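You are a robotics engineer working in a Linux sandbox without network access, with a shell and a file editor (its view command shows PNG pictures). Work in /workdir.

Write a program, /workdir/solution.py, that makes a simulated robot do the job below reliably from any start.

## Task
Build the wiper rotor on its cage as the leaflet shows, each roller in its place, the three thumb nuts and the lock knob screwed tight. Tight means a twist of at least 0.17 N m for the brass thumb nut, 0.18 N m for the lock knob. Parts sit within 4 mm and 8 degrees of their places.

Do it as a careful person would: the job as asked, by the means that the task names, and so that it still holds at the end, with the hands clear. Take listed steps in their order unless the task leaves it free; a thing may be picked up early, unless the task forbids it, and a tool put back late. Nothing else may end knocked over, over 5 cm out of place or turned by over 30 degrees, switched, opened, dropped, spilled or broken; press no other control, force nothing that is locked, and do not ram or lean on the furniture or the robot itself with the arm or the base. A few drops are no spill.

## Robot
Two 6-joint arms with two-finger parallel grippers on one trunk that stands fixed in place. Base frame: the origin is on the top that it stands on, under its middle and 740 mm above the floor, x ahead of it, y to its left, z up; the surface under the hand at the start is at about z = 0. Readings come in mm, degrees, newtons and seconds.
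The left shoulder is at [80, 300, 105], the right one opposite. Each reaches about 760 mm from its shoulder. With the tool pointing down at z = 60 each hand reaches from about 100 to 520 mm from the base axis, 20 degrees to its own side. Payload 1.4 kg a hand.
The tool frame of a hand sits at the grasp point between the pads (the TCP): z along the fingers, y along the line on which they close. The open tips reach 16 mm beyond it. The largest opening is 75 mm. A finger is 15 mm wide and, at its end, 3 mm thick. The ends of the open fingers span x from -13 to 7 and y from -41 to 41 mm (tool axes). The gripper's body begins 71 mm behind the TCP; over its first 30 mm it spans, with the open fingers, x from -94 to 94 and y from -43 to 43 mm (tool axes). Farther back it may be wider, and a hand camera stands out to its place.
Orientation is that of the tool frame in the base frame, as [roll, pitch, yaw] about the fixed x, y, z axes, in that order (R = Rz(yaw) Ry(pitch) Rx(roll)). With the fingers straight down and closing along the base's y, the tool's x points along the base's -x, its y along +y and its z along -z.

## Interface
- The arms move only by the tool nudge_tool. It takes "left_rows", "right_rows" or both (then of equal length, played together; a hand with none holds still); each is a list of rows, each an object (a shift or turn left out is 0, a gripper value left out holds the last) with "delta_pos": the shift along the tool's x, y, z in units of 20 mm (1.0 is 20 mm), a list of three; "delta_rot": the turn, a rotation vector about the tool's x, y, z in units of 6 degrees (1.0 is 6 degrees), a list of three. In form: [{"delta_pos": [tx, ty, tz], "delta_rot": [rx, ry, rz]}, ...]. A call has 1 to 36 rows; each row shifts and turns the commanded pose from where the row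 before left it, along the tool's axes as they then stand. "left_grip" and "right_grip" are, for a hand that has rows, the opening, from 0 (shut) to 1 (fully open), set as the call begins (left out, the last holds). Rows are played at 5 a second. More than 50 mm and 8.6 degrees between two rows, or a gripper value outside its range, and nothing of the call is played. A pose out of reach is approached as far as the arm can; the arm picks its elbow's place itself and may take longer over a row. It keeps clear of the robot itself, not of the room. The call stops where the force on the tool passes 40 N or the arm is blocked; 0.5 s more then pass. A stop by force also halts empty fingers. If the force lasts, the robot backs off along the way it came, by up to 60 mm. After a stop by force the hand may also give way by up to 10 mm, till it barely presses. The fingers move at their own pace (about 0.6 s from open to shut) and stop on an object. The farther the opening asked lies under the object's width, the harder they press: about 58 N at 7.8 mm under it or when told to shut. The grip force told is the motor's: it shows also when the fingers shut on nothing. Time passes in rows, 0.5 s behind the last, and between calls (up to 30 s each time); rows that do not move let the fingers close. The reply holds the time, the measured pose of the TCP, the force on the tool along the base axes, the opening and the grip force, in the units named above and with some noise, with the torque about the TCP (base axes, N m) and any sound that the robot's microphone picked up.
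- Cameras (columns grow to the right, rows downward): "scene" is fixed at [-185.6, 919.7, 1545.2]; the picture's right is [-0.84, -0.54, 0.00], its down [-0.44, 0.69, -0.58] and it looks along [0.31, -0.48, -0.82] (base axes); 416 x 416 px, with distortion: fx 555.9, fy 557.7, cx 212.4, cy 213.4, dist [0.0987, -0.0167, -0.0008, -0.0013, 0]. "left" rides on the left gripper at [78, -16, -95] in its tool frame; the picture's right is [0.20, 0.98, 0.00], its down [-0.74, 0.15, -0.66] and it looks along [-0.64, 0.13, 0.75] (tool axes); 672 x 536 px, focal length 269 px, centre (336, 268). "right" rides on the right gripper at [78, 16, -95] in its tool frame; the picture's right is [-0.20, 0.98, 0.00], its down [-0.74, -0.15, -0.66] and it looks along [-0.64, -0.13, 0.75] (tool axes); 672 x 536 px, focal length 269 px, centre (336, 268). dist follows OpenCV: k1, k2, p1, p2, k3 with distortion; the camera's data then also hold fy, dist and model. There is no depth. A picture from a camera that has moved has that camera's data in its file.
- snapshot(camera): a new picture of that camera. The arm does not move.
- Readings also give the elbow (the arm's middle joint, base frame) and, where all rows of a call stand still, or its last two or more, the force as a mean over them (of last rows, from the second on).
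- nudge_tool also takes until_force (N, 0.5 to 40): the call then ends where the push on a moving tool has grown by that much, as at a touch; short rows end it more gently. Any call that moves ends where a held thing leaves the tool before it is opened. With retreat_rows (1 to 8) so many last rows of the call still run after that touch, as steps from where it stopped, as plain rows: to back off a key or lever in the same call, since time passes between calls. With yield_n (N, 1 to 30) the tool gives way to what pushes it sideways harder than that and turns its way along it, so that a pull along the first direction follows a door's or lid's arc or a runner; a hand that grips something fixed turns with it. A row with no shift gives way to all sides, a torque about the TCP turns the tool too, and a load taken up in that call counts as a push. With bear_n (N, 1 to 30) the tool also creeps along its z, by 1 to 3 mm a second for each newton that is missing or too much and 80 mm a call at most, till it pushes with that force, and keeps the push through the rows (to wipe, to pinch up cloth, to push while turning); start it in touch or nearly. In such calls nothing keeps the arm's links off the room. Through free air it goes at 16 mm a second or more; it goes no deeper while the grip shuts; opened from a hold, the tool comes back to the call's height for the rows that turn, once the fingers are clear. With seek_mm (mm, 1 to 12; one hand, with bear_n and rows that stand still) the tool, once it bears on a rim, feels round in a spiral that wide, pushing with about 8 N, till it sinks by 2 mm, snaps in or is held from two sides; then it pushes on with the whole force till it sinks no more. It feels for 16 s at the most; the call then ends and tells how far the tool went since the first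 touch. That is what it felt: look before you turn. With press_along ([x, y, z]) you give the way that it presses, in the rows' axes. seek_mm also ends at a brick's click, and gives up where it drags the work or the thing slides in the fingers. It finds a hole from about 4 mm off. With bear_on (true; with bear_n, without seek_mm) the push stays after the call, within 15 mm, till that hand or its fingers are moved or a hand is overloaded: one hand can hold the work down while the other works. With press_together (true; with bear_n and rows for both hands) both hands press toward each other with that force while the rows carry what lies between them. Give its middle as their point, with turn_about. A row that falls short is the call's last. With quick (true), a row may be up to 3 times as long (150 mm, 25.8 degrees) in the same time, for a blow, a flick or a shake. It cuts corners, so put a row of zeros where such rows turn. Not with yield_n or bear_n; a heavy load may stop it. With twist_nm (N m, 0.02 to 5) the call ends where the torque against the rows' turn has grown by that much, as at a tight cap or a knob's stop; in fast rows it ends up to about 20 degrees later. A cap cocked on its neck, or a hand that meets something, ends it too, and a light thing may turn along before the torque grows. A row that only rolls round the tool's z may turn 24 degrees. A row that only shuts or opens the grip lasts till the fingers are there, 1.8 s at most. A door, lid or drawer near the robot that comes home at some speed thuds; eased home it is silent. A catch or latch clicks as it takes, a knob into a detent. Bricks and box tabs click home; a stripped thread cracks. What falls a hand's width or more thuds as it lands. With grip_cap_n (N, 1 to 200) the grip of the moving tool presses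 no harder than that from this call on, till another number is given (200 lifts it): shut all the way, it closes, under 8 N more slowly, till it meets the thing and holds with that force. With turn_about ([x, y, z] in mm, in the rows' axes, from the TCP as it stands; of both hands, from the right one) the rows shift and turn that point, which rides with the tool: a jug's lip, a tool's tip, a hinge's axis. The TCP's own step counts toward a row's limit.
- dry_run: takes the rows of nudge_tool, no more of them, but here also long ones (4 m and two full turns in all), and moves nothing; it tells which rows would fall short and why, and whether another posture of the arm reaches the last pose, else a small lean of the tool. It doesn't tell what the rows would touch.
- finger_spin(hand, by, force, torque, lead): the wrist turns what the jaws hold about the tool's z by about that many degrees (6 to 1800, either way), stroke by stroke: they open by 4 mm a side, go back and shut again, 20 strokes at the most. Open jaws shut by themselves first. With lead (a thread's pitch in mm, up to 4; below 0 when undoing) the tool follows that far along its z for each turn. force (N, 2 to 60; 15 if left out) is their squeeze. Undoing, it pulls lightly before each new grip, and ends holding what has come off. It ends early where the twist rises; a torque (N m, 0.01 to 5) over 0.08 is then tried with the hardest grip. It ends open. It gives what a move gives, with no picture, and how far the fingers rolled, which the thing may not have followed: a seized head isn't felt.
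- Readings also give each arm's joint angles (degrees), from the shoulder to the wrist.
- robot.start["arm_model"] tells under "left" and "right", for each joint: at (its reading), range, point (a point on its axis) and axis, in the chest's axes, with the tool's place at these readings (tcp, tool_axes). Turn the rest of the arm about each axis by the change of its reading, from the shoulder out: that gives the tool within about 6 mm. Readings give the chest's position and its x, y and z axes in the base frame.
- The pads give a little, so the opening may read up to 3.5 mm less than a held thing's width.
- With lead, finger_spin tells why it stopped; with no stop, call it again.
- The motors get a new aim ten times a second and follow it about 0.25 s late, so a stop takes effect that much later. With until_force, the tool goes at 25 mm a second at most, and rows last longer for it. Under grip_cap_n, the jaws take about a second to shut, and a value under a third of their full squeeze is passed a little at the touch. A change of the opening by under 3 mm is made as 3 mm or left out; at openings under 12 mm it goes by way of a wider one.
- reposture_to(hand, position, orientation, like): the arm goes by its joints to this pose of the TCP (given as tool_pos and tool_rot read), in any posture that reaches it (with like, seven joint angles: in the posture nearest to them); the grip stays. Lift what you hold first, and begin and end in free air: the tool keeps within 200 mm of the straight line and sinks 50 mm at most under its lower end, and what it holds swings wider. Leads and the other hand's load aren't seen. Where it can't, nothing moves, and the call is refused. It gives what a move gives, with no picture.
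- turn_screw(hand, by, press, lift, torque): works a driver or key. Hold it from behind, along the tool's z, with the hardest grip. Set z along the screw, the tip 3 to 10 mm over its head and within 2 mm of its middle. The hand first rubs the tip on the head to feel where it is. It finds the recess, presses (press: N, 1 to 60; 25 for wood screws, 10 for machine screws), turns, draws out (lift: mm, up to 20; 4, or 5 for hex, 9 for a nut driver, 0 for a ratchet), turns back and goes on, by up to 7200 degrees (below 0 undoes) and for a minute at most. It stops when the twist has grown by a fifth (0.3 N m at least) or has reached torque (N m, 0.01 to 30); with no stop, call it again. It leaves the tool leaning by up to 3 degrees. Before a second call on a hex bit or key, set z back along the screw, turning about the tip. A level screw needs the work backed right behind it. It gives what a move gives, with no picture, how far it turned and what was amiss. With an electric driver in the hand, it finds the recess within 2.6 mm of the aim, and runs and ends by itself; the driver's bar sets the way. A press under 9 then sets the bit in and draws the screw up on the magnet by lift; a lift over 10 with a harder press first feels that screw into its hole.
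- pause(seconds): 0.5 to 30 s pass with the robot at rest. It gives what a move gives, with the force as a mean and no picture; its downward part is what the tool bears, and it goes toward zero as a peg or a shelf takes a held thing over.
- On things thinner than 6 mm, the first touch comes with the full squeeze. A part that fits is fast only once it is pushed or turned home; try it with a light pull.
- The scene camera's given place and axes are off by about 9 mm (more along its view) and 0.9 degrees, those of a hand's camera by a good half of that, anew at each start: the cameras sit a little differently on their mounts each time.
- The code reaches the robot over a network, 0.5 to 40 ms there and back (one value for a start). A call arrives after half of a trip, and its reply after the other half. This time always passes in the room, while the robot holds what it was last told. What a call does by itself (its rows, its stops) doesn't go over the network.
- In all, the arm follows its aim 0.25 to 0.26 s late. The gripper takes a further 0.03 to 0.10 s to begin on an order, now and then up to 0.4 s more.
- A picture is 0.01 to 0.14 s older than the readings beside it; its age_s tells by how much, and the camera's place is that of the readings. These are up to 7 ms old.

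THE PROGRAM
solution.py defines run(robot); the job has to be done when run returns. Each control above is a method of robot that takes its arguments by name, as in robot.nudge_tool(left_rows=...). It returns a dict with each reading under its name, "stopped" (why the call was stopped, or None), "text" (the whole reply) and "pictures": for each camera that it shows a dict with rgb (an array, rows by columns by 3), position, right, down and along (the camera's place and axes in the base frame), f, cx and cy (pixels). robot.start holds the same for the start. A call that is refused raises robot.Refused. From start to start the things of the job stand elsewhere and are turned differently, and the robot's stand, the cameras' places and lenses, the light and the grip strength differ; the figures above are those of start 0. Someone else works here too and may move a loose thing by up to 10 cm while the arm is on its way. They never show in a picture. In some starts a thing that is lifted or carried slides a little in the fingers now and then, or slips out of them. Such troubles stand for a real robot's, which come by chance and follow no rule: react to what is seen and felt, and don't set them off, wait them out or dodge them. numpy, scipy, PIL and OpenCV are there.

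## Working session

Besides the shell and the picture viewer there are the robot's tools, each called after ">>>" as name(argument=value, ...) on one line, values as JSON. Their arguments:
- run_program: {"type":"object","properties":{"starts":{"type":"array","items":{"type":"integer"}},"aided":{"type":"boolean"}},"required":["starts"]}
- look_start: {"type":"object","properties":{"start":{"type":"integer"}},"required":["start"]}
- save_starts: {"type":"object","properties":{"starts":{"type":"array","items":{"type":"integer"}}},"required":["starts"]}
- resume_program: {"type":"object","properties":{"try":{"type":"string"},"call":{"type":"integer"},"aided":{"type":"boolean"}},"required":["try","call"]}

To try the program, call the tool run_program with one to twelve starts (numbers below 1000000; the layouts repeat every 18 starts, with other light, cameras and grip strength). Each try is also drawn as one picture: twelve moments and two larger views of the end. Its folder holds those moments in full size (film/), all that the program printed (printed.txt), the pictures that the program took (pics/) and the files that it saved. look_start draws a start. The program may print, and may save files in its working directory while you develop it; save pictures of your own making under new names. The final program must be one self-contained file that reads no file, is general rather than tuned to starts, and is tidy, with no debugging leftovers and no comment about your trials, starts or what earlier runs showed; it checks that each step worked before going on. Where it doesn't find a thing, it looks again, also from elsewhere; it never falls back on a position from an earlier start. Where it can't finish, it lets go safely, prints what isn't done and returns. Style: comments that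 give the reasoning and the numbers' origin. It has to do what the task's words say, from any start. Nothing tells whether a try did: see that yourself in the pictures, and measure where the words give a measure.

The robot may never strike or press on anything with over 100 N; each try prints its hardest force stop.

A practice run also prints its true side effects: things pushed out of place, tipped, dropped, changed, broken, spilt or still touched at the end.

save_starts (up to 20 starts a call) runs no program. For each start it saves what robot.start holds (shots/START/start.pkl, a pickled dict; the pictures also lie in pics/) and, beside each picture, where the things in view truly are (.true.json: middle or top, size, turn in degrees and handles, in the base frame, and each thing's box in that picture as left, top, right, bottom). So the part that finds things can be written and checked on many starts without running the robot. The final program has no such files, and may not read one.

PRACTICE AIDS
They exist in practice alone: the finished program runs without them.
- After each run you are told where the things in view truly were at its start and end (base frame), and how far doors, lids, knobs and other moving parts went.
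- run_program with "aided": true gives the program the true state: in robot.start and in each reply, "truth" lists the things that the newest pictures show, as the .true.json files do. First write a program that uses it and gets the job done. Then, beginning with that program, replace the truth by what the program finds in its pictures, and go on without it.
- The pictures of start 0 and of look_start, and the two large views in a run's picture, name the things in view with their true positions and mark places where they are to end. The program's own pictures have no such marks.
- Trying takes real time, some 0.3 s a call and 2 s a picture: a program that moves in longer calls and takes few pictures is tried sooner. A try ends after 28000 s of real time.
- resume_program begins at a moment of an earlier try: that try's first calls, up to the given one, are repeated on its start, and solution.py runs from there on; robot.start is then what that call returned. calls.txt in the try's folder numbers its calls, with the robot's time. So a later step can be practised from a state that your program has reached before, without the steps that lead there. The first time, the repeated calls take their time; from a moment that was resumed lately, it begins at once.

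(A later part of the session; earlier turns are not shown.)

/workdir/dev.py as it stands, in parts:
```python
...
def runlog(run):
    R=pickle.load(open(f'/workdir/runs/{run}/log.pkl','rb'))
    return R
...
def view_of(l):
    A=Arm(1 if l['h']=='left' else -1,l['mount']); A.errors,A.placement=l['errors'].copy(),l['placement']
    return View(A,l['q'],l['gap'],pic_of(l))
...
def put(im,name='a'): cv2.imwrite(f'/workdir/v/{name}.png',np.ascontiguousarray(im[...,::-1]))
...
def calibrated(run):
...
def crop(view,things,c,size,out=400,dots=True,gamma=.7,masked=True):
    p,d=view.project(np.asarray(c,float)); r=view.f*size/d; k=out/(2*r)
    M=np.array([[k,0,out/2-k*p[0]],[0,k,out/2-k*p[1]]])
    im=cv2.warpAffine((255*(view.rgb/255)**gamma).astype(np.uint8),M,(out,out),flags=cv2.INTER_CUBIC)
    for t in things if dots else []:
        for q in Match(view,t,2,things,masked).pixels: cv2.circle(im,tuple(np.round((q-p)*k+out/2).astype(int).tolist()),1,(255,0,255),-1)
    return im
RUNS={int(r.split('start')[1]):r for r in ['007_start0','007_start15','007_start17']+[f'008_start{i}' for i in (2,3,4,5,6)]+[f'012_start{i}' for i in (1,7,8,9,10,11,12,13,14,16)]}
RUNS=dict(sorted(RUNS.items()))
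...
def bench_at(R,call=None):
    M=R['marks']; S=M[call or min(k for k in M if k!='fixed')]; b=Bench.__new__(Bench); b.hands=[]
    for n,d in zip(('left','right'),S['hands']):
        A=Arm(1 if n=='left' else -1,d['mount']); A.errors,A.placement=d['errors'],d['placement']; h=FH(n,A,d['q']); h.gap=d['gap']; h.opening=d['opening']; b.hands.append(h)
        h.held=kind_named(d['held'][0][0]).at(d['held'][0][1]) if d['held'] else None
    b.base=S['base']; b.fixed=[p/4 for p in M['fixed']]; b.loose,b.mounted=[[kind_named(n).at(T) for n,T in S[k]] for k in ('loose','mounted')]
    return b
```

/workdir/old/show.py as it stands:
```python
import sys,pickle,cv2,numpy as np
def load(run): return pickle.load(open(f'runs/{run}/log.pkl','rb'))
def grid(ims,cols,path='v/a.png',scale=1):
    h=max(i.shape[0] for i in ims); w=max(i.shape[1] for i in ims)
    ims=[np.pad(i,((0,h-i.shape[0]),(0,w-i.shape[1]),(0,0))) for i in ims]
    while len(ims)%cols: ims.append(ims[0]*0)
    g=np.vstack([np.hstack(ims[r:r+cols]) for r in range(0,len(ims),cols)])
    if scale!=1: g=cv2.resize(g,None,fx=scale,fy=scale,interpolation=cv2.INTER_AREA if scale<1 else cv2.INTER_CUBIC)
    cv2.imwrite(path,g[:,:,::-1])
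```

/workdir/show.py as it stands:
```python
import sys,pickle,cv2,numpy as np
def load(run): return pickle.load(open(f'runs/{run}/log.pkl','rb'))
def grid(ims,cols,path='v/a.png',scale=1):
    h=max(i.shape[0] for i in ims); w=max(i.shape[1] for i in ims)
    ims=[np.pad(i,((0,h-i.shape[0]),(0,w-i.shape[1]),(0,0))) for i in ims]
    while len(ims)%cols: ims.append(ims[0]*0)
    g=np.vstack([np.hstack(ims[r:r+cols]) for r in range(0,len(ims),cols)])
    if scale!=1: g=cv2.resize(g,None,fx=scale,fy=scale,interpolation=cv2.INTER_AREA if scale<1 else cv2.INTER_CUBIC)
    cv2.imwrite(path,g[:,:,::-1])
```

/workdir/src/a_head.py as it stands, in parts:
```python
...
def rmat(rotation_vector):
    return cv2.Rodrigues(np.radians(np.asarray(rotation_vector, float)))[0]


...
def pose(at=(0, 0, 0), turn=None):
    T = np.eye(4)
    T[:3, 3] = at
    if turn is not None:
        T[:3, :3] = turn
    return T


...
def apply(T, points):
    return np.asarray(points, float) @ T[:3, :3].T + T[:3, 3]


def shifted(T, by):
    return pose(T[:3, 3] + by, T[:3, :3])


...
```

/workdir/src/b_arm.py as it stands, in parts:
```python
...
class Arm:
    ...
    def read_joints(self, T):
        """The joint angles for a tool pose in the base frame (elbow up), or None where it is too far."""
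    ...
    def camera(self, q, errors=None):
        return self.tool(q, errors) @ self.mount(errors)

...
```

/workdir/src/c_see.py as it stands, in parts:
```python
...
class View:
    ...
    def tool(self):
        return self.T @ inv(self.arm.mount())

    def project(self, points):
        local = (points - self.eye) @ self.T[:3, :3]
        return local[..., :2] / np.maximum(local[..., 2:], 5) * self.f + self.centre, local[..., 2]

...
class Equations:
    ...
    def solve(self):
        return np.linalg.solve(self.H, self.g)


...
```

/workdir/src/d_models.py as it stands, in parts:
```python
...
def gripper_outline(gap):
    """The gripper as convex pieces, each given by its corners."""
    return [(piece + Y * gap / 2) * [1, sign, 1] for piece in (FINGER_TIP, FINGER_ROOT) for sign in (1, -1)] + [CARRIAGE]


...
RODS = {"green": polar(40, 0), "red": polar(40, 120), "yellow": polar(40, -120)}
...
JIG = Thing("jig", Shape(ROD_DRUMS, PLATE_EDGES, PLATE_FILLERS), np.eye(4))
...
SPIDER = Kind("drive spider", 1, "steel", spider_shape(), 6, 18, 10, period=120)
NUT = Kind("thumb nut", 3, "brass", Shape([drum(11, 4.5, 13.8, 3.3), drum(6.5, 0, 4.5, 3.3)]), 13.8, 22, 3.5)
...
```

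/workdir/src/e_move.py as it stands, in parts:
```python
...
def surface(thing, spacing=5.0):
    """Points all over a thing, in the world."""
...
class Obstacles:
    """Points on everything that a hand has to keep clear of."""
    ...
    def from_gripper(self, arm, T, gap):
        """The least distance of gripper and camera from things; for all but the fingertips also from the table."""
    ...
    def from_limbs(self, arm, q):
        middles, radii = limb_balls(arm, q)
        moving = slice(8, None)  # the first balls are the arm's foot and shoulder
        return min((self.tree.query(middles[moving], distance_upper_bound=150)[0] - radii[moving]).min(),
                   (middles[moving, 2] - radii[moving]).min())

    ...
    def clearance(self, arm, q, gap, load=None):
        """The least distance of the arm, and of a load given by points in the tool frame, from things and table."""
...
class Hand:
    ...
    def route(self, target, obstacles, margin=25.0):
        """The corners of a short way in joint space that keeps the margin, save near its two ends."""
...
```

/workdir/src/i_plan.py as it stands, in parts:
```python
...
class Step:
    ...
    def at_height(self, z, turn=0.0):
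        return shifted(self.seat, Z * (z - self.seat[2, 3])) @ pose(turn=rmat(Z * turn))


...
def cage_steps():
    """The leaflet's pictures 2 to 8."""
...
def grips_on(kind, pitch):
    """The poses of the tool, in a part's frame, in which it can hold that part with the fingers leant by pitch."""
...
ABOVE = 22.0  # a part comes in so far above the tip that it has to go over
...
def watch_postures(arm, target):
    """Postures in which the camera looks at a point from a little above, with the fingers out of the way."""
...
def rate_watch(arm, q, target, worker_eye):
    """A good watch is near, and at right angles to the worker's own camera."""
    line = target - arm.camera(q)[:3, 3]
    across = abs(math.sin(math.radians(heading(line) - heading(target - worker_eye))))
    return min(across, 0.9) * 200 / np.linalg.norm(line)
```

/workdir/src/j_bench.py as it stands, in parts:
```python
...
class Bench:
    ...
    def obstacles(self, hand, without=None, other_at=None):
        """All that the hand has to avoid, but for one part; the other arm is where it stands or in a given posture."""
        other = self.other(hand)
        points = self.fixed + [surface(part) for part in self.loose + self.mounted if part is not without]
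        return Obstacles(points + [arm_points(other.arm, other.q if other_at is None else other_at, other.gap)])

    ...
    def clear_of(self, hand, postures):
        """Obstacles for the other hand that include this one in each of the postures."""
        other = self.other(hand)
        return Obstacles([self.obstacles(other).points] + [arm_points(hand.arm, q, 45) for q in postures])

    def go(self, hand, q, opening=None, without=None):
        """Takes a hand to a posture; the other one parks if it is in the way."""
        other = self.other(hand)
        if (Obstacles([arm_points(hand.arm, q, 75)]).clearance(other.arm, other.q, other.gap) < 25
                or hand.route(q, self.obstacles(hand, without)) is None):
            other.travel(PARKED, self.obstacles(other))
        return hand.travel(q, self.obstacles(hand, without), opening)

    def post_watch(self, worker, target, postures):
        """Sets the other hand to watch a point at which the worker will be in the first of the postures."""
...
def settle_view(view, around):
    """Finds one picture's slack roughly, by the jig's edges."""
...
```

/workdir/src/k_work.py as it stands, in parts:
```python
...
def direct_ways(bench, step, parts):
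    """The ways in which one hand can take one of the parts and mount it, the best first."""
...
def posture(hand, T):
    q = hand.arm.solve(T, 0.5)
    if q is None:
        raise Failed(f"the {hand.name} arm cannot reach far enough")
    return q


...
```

>>> resume_program(try="runs/013_start0", call=139, aided=true)

```text
start 0: the program ran to its end; ended at 574 s after 123 calls; force stops 0; side effects: wr nut is still touched; wr spider is still touched; picture: runs/017_start0/film.png
truly, at the start (base frame, mm): long roller middle [256.0, 218.0, 21.0], turned 140.0 degrees; short roller middle [345.0, 316.0, 11.0], turned 153.0 degrees; medium roller middle [330.0, 409.0, 16.0], turned 103.0 degrees; short roller middle [213.0, -44.0, 11.0], turned 20.0 degrees; long roller middle [301.0, 263.0, 21.0], turned -12.0 degrees; medium roller middle [132.0, 189.0, 16.0], turned 154.0 degrees; guide ring middle [394.0, -294.0, 15.0], turned -66.0 degrees; medium roller middle [231.0, 34.0, 16.0], turned 15.0 degrees; short roller middle [461.0, 159.0, 11.0], turned 16.0 degrees; medium roller middle [264.0, -26.0, 16.0], turned -12.0 degrees; short roller middle [461.0, 39.0, 11.0], turned 15.0 degrees; long roller middle [400.0, 37.0, 21.0], turned -132.0 degrees; drive spider middle [312.0, -516.0, 37.0], turned 174.0 degrees; spreader disc middle [163.0, -189.0, 7.0], turned -171.0 degrees; hex coupling middle [492.0, -68.0, 10.0], turned 35.0 degrees; brass thumb nut middle [578.0, -365.0, 7.0], turned 165.0 degrees
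truly, at the end (base frame, mm): long roller middle [256.0, 218.0, 21.0], turned 140.0 degrees; short roller middle [345.0, 316.0, 11.0], turned 153.0 degrees; medium roller middle [330.0, 409.0, 16.0], turned 103.0 degrees; short roller middle [356.0, -105.0, 29.0], turned -11.0 degrees; long roller middle [301.0, 263.0, 21.0], turned -12.0 degrees; guide ring middle [394.0, -294.0, 15.0], turned -66.0 degrees; medium roller middle [415.0, -70.0, 34.0], turned -14.0 degrees; long roller middle [355.0, -36.0, 39.0], turned 123.0 degrees; short roller middle [461.0, 159.0, 11.0], turned 16.0 degrees; short roller middle [461.0, 39.0, 11.0], turned 15.0 degrees; long roller middle [400.0, 37.0, 21.0], turned -132.0 degrees; drive spider middle [384.0, -70.0, 193.0], turned -90.0 degrees; spreader disc middle [163.0, -189.0, 7.0], turned -171.0 degrees; hex coupling middle [492.0, -68.0, 10.0], turned 35.0 degrees; brass thumb nut middle [415.0, -70.0, 171.0], turned 171.0 degrees; brass thumb nut middle [151.0, -309.0, 7.0], turned 162.0 degrees
2 -0.8] [0.19 0.21 0.24]
[228 504s] turn None [168.31   0.47] 20.4 [ 0.1 -1.1  0.7] [-0.19  0.05  0.08]
[230 509s] turn None [168.68   0.63] 20.4 [-0.9 -2.  -0.6] [-0.12  0.02  0.07]
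[232 514s] turn None [168.07   0.58] 20.7 [-1.  -1.9  0.6] [-0.05  0.07  0.05]
[([415.0, -70.0, 172.0], -48.0, 0, [165.0, 179.0])]
[235 518s] turn None [168.02   0.47] 20.4 [-0.5 -2.3  0.4] [ 0.07 -0.09  0.1 ]
[237 523s] turn None [168.65   0.84] 20.4 [1.2 1.3 0.4] [-0.27  0.04  0.04]
[239 528s] turn None [168.45   0.99] 20.7 [-0.8 -1.9  0. ] [-0.01 -0.07  0.12]
[241 532s] turn None [167.48   0.78] 20.7 [-0.7 -1.1 -0.6] [-0.06  0.28  0.21]
[243 537s] turn None [167.9    0.61] 20.4 [-0.1 -0.3 -0.1] [0.01 0.07 0.13]
[([415.0, -70.0, 172.0], 117.0, 0, [165.0, 179.0])]
[246 541s] turn None [167.66   0.74] 20.4 [ 0.3 -1.1  0.5] [-0.05  0.13  0.11]
[248 546s] turn None [167.39   0.79] 20.7 [-1.9 -2.5  0.4] [-0.03 -0.11  0.04]
[250 551s] turn None [167.82   0.81] 20.4 [-1.3 -2.5  0. ] [ 0.19 -0.12  0.14]
[252 555s] turn None [167.6    0.86] 20.4 [-0.4 -1.2  0.7] [-0.23 -0.01  0.05]
[254 560s] turn None [167.16   0.94] 20.7 [-0.7 -2.6 -0.6] [0.21 0.08 0.21]
[([415.0, -70.0, 171.0], -75.0, 0, [164.0, 178.0])]
[257 564s] turn None [167.1    0.97] 20.7 [-1.2 -3.5  0. ] [0.43 0.12 0.24]
[259 569s] turn None [167.04   1.24] 20.4 [ 0.7 -0.7  0.7] [-0.09  0.48  0.17]
[261 574s] turn stopped in row 8 (right hand): the torque grew by the amount asked; the commanded pose is now the measured one [166.63   2.03] 20.4 [0.7 0.2 1.3] [-0.04  0.07  0.08]
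[([415.0, -70.0, 171.0], 171.0, 0, [164.0, 178.0])]
t: 573.6
left_tool_pos: [374.2, 101.0, 272.0]
left_tool_rot: [179.8, 46.4, 106.2]
left_contact_force: [1.0, -0.5, -0.1]
left_ft_torque: [0.01, 0.03, 0.01]
left_finger_gap: 74.4
left_grip_force: 0.2
left_joint angles: [21.3, 5.2, 0.0, 72.0, 70.0, 55.1, -41.8]
left_elbow: [101.0, 284.0, 368.0]
right_tool_pos: [407.3, -58.1, 195.4]
right_tool_rot: [178.1, 32.7, 162.9]
right_contact_force: [0.7, 0.2, 1.3]
right_ft_torque: [-0.04, 0.07, 0.08]
right_finger_gap: 20.4
right_grip_force: 58.0
right_joint angles: [40.5, 23.0, 0.0, 62.3, 74.1, 116.0, 52.2]
right_elbow: [153.9, -219.8, 348.1]
right joints allow a turn about the tool's z of: [60.0, -70.0]
chest position: [-0.0, -0.0, 105.1]
chest axes: [[1.0, 0.0, 0.0], [0.0, 1.0, 0.0], [0.0, 0.0, 1.0]]
stopped in row 8 (right hand): the torque grew by the amount asked; the commanded pose is now the measured one
wall 441 cpu 9 {'nudge_tool': 403, 'snapshot': 30}
```

```bash
cd /workdir; head -34 runs/017_start0/printed.txt | tail -26
```

```text
[154 353s] MARK done
[157 366s] pick fit thumb nut 0.0 [0. 0. 0. 0. 0. 0.]
the thumb nut is no longer where it was
[159 370s] pick fit thumb nut 0.85 [ 0.31 -0.36 -0.03  0.   -0.    0.  ]
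[161 374s] down None [ 0.3  -0.1   0.23  0.02 -0.06 -0.32] [-0.62 -0.69 -0.23  0.05  0.12  0.08] [0.1 0.3 0.3]
[162 375s] shut 20.7 [-0.52 -0.19  0.16  0.22  0.03  0.07] [-0.19 -0.43  0.47]
[163 377s] up None 20.7 [-1.8 -0.8  0. ]
[166 382s] gauge [0.85 0.84] [ 1.3  -0.24 21.91 -0.22 -0.79 -0.17]
[168 386s] down [  1.43   0.07 169.09   0.02  -0.57  -0.23] [1.7 0.1 2.1]
[170 388s] stir [  1.7   -0.26 168.91   0.11  -0.97  -0.05] [-0.3 -0.6  0.1] [([415.0, -70.0, 175.0], 174.0, 0, [168.0, 182.0])]
[173 392s] [  0.81   0.57 169.75  -0.23  -0.28  -0.09] 26.6 [([415.0, -70.0, 175.0], 154.0, 0, [168.0, 182.0])]
[175 394s] 5 8 8 1 None [  0.1   -0.03 169.76] [-0.9  0.9 -0.9] [([415.0, -70.0, 175.0], 150.0, 0, [168.0, 182.0])]
[177 397s] 5 8 8 1 None [ -0.99   0.19 170.66] [-1.3 -0.2 -1.2] [([415.0, -70.0, 175.0], 144.0, 0, [168.0, 182.0])]
[179 401s] 5 8 8 2 None [ -1.48  -0.   169.21] [-0.6  0.3  0.3] [([415.0, -70.0, 175.0], 134.0, 0, [168.0, 182.0])]
[181 403s] 7 9 8 1 None [ -0.85  -0.07 169.47] [-0.9  0.4 -0.7] [([415.0, -70.0, 175.0], 129.0, 0, [168.0, 182.0])]
[183 405s] 7 9 8 1 None [ -0.81  -0.03 170.05] [-1.3 -0.4  0.4] [([415.0, -70.0, 175.0], 121.0, 0, [168.0, 182.0])]
[185 407s] 7 10 6 1 None [ -1.21  -0.34 169.36] [-1.  -0.4 -1.2] [([415.0, -70.0, 175.0], 110.0, 0, [168.0, 182.0])]
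[187 409s] 7 10 6 1 None [  1.28   0.37 171.17] [-0.9 -0.4 -0.8] [([415.0, -70.0, 175.0], 95.0, 0, [168.0, 182.0])]
[189 412s] 7 10 4 2 None [ -0.01   0.21 170.34] [-2.4 -1.3 -1.8] [([415.0, -70.0, 175.0], 79.0, 0, [168.0, 182.0])]
[191 419s] 7 10 8 4 None [ -1.6    0.05 170.16] [-1.1  0.1 -0.6] [([415.0, -70.0, 174.0], 19.0, 0, [167.0, 181.0])]
[193 426s] 7 10 8 4 None [ -0.84   0.22 169.62] [-1.   0.  -1.7] [([415.0, -70.0, 174.0], -33.0, 0, [167.0, 181.0])]
[195 433s] 7 10 8 4 None [ -1.27  -1.   169.66] [0.4 1.3 1.5] [([415.0, -70.0, 174.0], -90.0, 0, [167.0, 181.0])]
[197 440s] 7 10 8 4 None [ -0.89  -0.07 169.24] [-0.9 -0.3 -1. ] [([415.0, -70.0, 174.0], -145.0, 0, [167.0, 181.0])]
[199 444s] turn None [169.86   0.62] 20.4 [-2.  -1.8 -0.1] [-0.1  -0.03  0.02]
[([415.0, -70.0, 174.0], 176.0, 0, [167.0, 181.0])]
[202 448s] turn None [169.71   0.61] 20.7 [-1.3 -1.6  0.4] [-0.2   0.04 -0.01]
```

```bash
cd /workdir && export OMP_NUM_THREADS=1 && grep "turn None" runs/017_start0/printed.txt | awk '{print $(NF)}' | tr -d ']' | tr '\n' ' '; cat > t1.py <<'EOF'
exec(open('dev.py').read())
R=runlog('017_start0'); sp=SPIDER.at(pose(Z*157.5)); ob=Obstacles([surface(sp,1.5)])
l=R['log'][-1]; lo=[x for x in R['log'] if x['h']=='right'][-1]; A=view_of(lo).arm
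T=A.tool(A.read_joints(pose([407.3,-58.1,195.4],rmat(Z*162.9)@rmat(Y*32.7)@rmat(X*178.1)))); print(T[:3,3],ob.from_gripper(A,T,20.4))
v=view_of(l); settle_view(v,[JIG]); im=crop(v,[JIG,sp],[20,0,200],75,700); p,d=v.project(np.array([20,0,200.])); k=700/(2*v.f*75/d)
for pc in gripper_outline(20.4)[:4]:
    px=(v.project(apply(T,pc))[0]-p)*k+350; cv2.polylines(im,[cv2.convexHull(px.round().astype(np.int32))],True,(255,255,0),1)
put(np.hstack([im,crop(v,[],[20,0,200],75,700)]))
def runs(ok):
    best=0;cur=0;end=0
    for i,o in enumerate(ok):
        cur=cur+1 if o else 0
        if cur>best: best,end=cur,i
    return best,end
turns=np.arange(-180,180,4)
for s in (0,3,7,15,17,2):
    A,V=calibrated(RUNS[s]); print(s)
    for rod,at in RODS.items():
        ob=Obstacles([surface(sp,2),surface(JIG,4)]+[surface(NUT.at(pose(a+Z*163.5))) for r,a in RODS.items() if r!=rod]); out=[]
        for h in A:
            for pitch in (16,20,25,30,36,45,55,70):
                g=next(grips_on(NUT,pitch)); ok=[]
                for t in turns:
                    qs=[A[h].solve(pose(at+Z*z,rmat(Z*t))@g) for z in (165,171)]
                    ok.append(all(q is not None for q in qs) and min(ob.from_gripper(A[h],A[h].tool(qs[0]),w) for w in (20.5,28))>2.5)
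                n,e=runs(ok)
                if n>5: out.append(f'{h[0]}{pitch}:{(n-1)*4}@{turns[e]-(n-1)*2}')
        print('  ',rod,*out)
EOF
python3 t1.py
```

```text
0.02 -0.01 0.05 0.02 0.01 0.05 0.04 0.06 0.08 0.02 0.02 0.04 0.24 0.08 0.07 0.05  0.04 0.12 0.21 0.13 0.11 0.04 0.14 0.05 0.21 0.24 0.17 [ 34.55   2.03 187.44] -2.6569680322036335
0
   green l45:24@-84 l55:44@-86 l70:52@-86 r16:44@22 r20:48@8 r25:24@0 r30:20@90 r36:28@90 r45:32@88 r55:40@84 r70:44@82
   red l25:64@-60 l30:108@-50 l36:120@-48 l45:128@-48 l55:136@-48 l70:136@-48 r16:20@22 r20:28@22 r25:40@20 r30:64@8 r36:72@8 r45:76@10 r55:84@14 r70:84@18
   yellow l36:32@-28 l45:48@-24 l55:64@-24 l70:72@-24 r16:20@-22 r20:28@-22 r25:64@60 r30:148@34 r36:148@34 r45:148@34 r55:144@36 r70:132@34
3
   green l45:24@-84 l55:36@-82 l70:44@-82 r36:20@86 r45:32@88 r55:44@86 r70:52@86
   red l25:64@-60 l30:120@-36 l36:128@-36 l45:136@-36 l55:136@-36 l70:136@-36 r25:20@30 r30:36@22 r36:48@20 r45:60@18 r55:72@20 r70:76@22
   yellow l25:40@-20 l30:48@-16 l36:60@-14 l45:68@-14 l55:80@-16 l70:84@-18 r25:64@60 r30:124@46 r36:132@46 r45:136@44 r55:140@46 r70:136@44
7
   green l45:32@-88 l55:48@-88 l70:60@-90 r16:76@6 r20:64@0 r25:24@0 r30:24@92 r36:28@90 r45:32@88 r55:36@82 r70:36@78
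   red l25:64@-60 l30:100@-58 l36:116@-58 l45:128@-56 l55:136@-56 l70:136@-56 r16:32@92 r20:28@22 r25:40@20 r30:72@4 r36:76@6 r45:80@8 r55:84@14 r70:84@18
   yellow l45:36@-30 l55:52@-30 l70:64@-28 r16:20@-22 r20:28@-22 r25:64@60 r30:144@32 r36:144@32 r45:140@30 r55:132@30 r70:120@32
15
   green l16:88@0 l20:64@0 l25:24@0 l55:20@-74 l70:20@-70 r70:40@80
   red l16:20@22 l20:28@22 l25:56@-56 l30:124@-22 l36:124@-18 l45:128@-16 l55:132@-10 l70:124@-6 r70:40@40
   yellow l16:20@-86 l20:28@-22 l25:40@-20 l30:96@8 l36:100@6 l45:100@2 l55:104@-4 l70:104@-8 r45:40@60 r55:88@60 r70:112@60
17
   green l70:32@-76 r16:88@0 r20:64@0 r25:24@0
   red l55:60@-62 l70:100@-62 r16:20@22 r20:28@22 r25:40@20 r30:100@-10 r36:104@-8 r45:104@-4 r55:112@0 r70:112@4
   yellow l70:28@-46 r16:20@-22 r20:28@-22 r25:44@50 r30:112@16 r36:116@14 r45:116@10 r55:124@6 r70:120@0
2
   green l55:28@-78 l70:48@-84 r16:64@12 r20:64@0 r25:24@0 r55:24@76 r70:28@74
   red l36:44@-58 l45:92@-58 l55:112@-56 l70:128@-56 r16:20@22 r20:28@22 r25:40@20 r30:80@0 r36:84@2 r45:88@4 r55:96@8 r70:96@12
   yellow l55:36@-38 l70:56@-32 r16:20@-22 r20:28@-22 r25:56@56 r30:124@22 r36:132@22 r45:136@20 r55:136@16 r70:124@18
```

View /workdir/v/a.png

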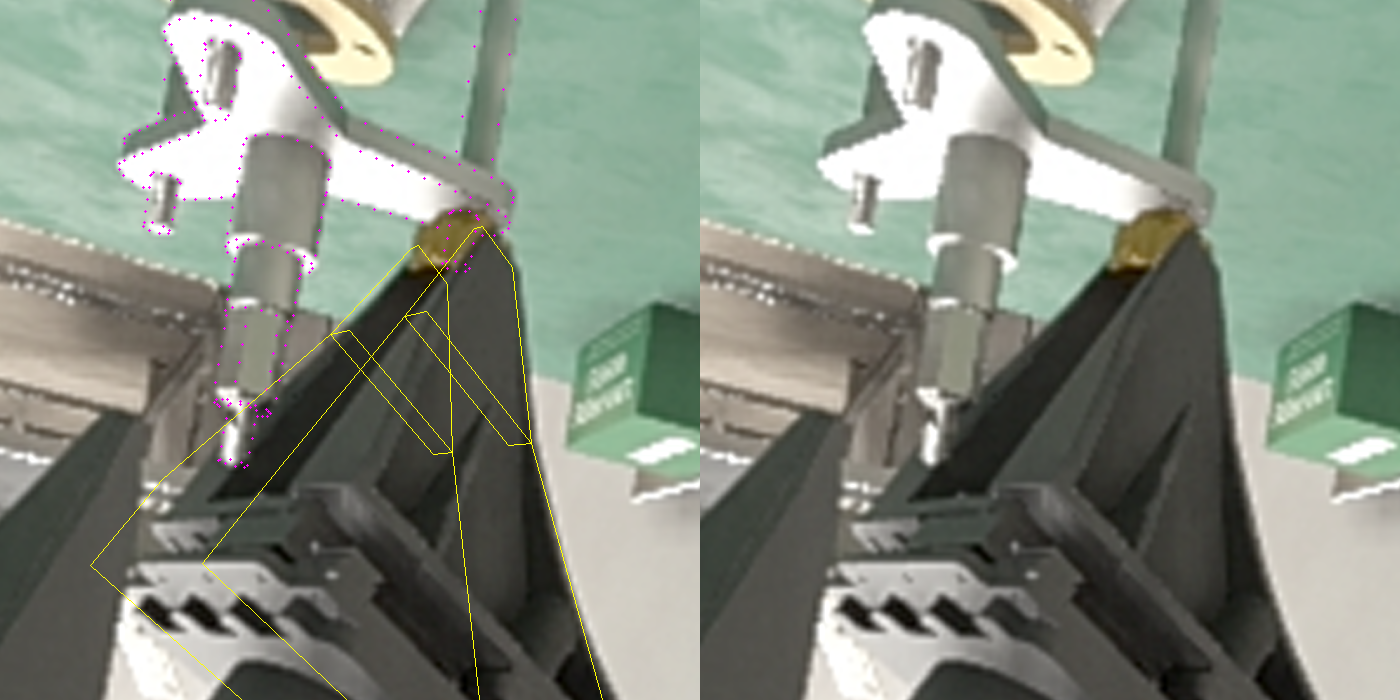

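```bash
cd /workdir && export OMP_NUM_THREADS=1 && cat > t1.py <<'EOF'
exec(open('dev.py').read())
S=cage_steps()
R=runlog('013_start3'); b=bench_at(R); L,Rr=b.hands; step=S[0]
w=direct_ways(b,step,[p for p in b.loose if p.kind is step.kind])[0]; h=w.hand
over=posture(h,step.at_height(step.entry+ABOVE,w.turn)@w.grip); tg=step.at_height(175)[:3,3]; ob=b.clear_of(h,[over]); print(h.name,over,h.arm.camera(over)[:3,3]-tg)
rated=sorted([(rate_watch(Rr.arm,q,tg,h.arm.camera(over)[:3,3]),q) for q in watch_postures(Rr.arm,tg)],key=lambda p:-p[0]); print(len(rated))
for r,q in rated[::6]: 
    t=time.time(); rt=ob.clearance(Rr.arm,q,75)>30 and Rr.route(q,b.obstacles(Rr))
    print(round(r,2),(Rr.arm.camera(q)[:3,3]-tg).round(),round(ob.from_gripper(Rr.arm,Rr.arm.tool(q),75)),round(ob.from_limbs(Rr.arm,q)),round(b.obstacles(Rr).clearance(Rr.arm,q,75)),rt and len(rt),round(time.time()-t,1))
t=time.time(); print(b.post_watch(h,tg,[over]),Rr.q,time.time()-t)
t=time.time(); b.go(h,posture(h,shifted(w.part.T@w.grip,Z*35)),33); print(Rr.q,time.time()-t);  print(b.post_watch(h,tg,[over]),Rr.q,time.time()-t); b.go(h,over); print(Rr.q,time.time()-t)
EOF
python3 t1.py; sed -n 64,80p runs/013_start3/calls.txt
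```

```text
left [36.81 10.61 70.97 72.31 90.93  6.89] [-104.59   36.7    99.41]
96
0.93 [ -80. -144.  101.] -12 -23 47 False 0.0
0.93 [ -47. -159.  101.] -13 -10 33 False 0.0
0.93 [-118. -137.   71.] -7 18 28 False 0.0
0.92 [ -14. -183.   71.] -7 33 28 False 0.0
0.86 [-132.  -98.  101.] -13 -24 50 False 0.0
0.74 [-113. -199.   82.] 36 87 55 1 0.1
0.74 [-111. -201.   82.] 49 86 74 1 0.1
0.73 [ -17. -214.  120.] 11 67 66 False 0.0
0.73 [-111. -204.   82.] 44 99 72 1 0.1
0.72 [-165.  -80.   71.] -9 13 50 False 0.0
0.68 [-184. -136.   82.] 30 77 99 False 0.0
0.57 [-193.  -90.  120.] -1 11 99 False 0.0
0.57 [-210. -100.   82.] 43 73 84 1 0.1
0.57 [-195. -225.  106.] 99 134 99 1 0.1
0.53 [-237. -175.  106.] 80 102 80 1 0.1
0.43 [-223.  -49.   82.] -3 31 69 False 0.0
True [ 43.04  -7.42  90.97  55.97  58.12 -30.93] 0.4001932144165039
[-60.  -5.  80.  85.  90.   0.] 19.044727325439453
True [ 43.04  -7.42  90.97  55.97  58.12 -30.93] 19.45199751853943
[-60.  -5.  80.  85.  90.   0.] 19.670738697052002
64 154.9 s nudge_tool
65 154.9 s snapshot
66 162.2 s nudge_tool
67 177.8 s nudge_tool
68 207.0 s nudge_tool
69 218.2 s nudge_tool
70 218.2 s snapshot
71 220.2 s nudge_tool
72 221.9 s nudge_tool
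73 223.7 s nudge_tool
74 225.2 s nudge_tool
75 231.8 s nudge_tool
76 237.9 s nudge_tool
77 243.6 s nudge_tool
78 243.6 s snapshot
79 245.6 s nudge_tool
80 245.6 s snapshot
```

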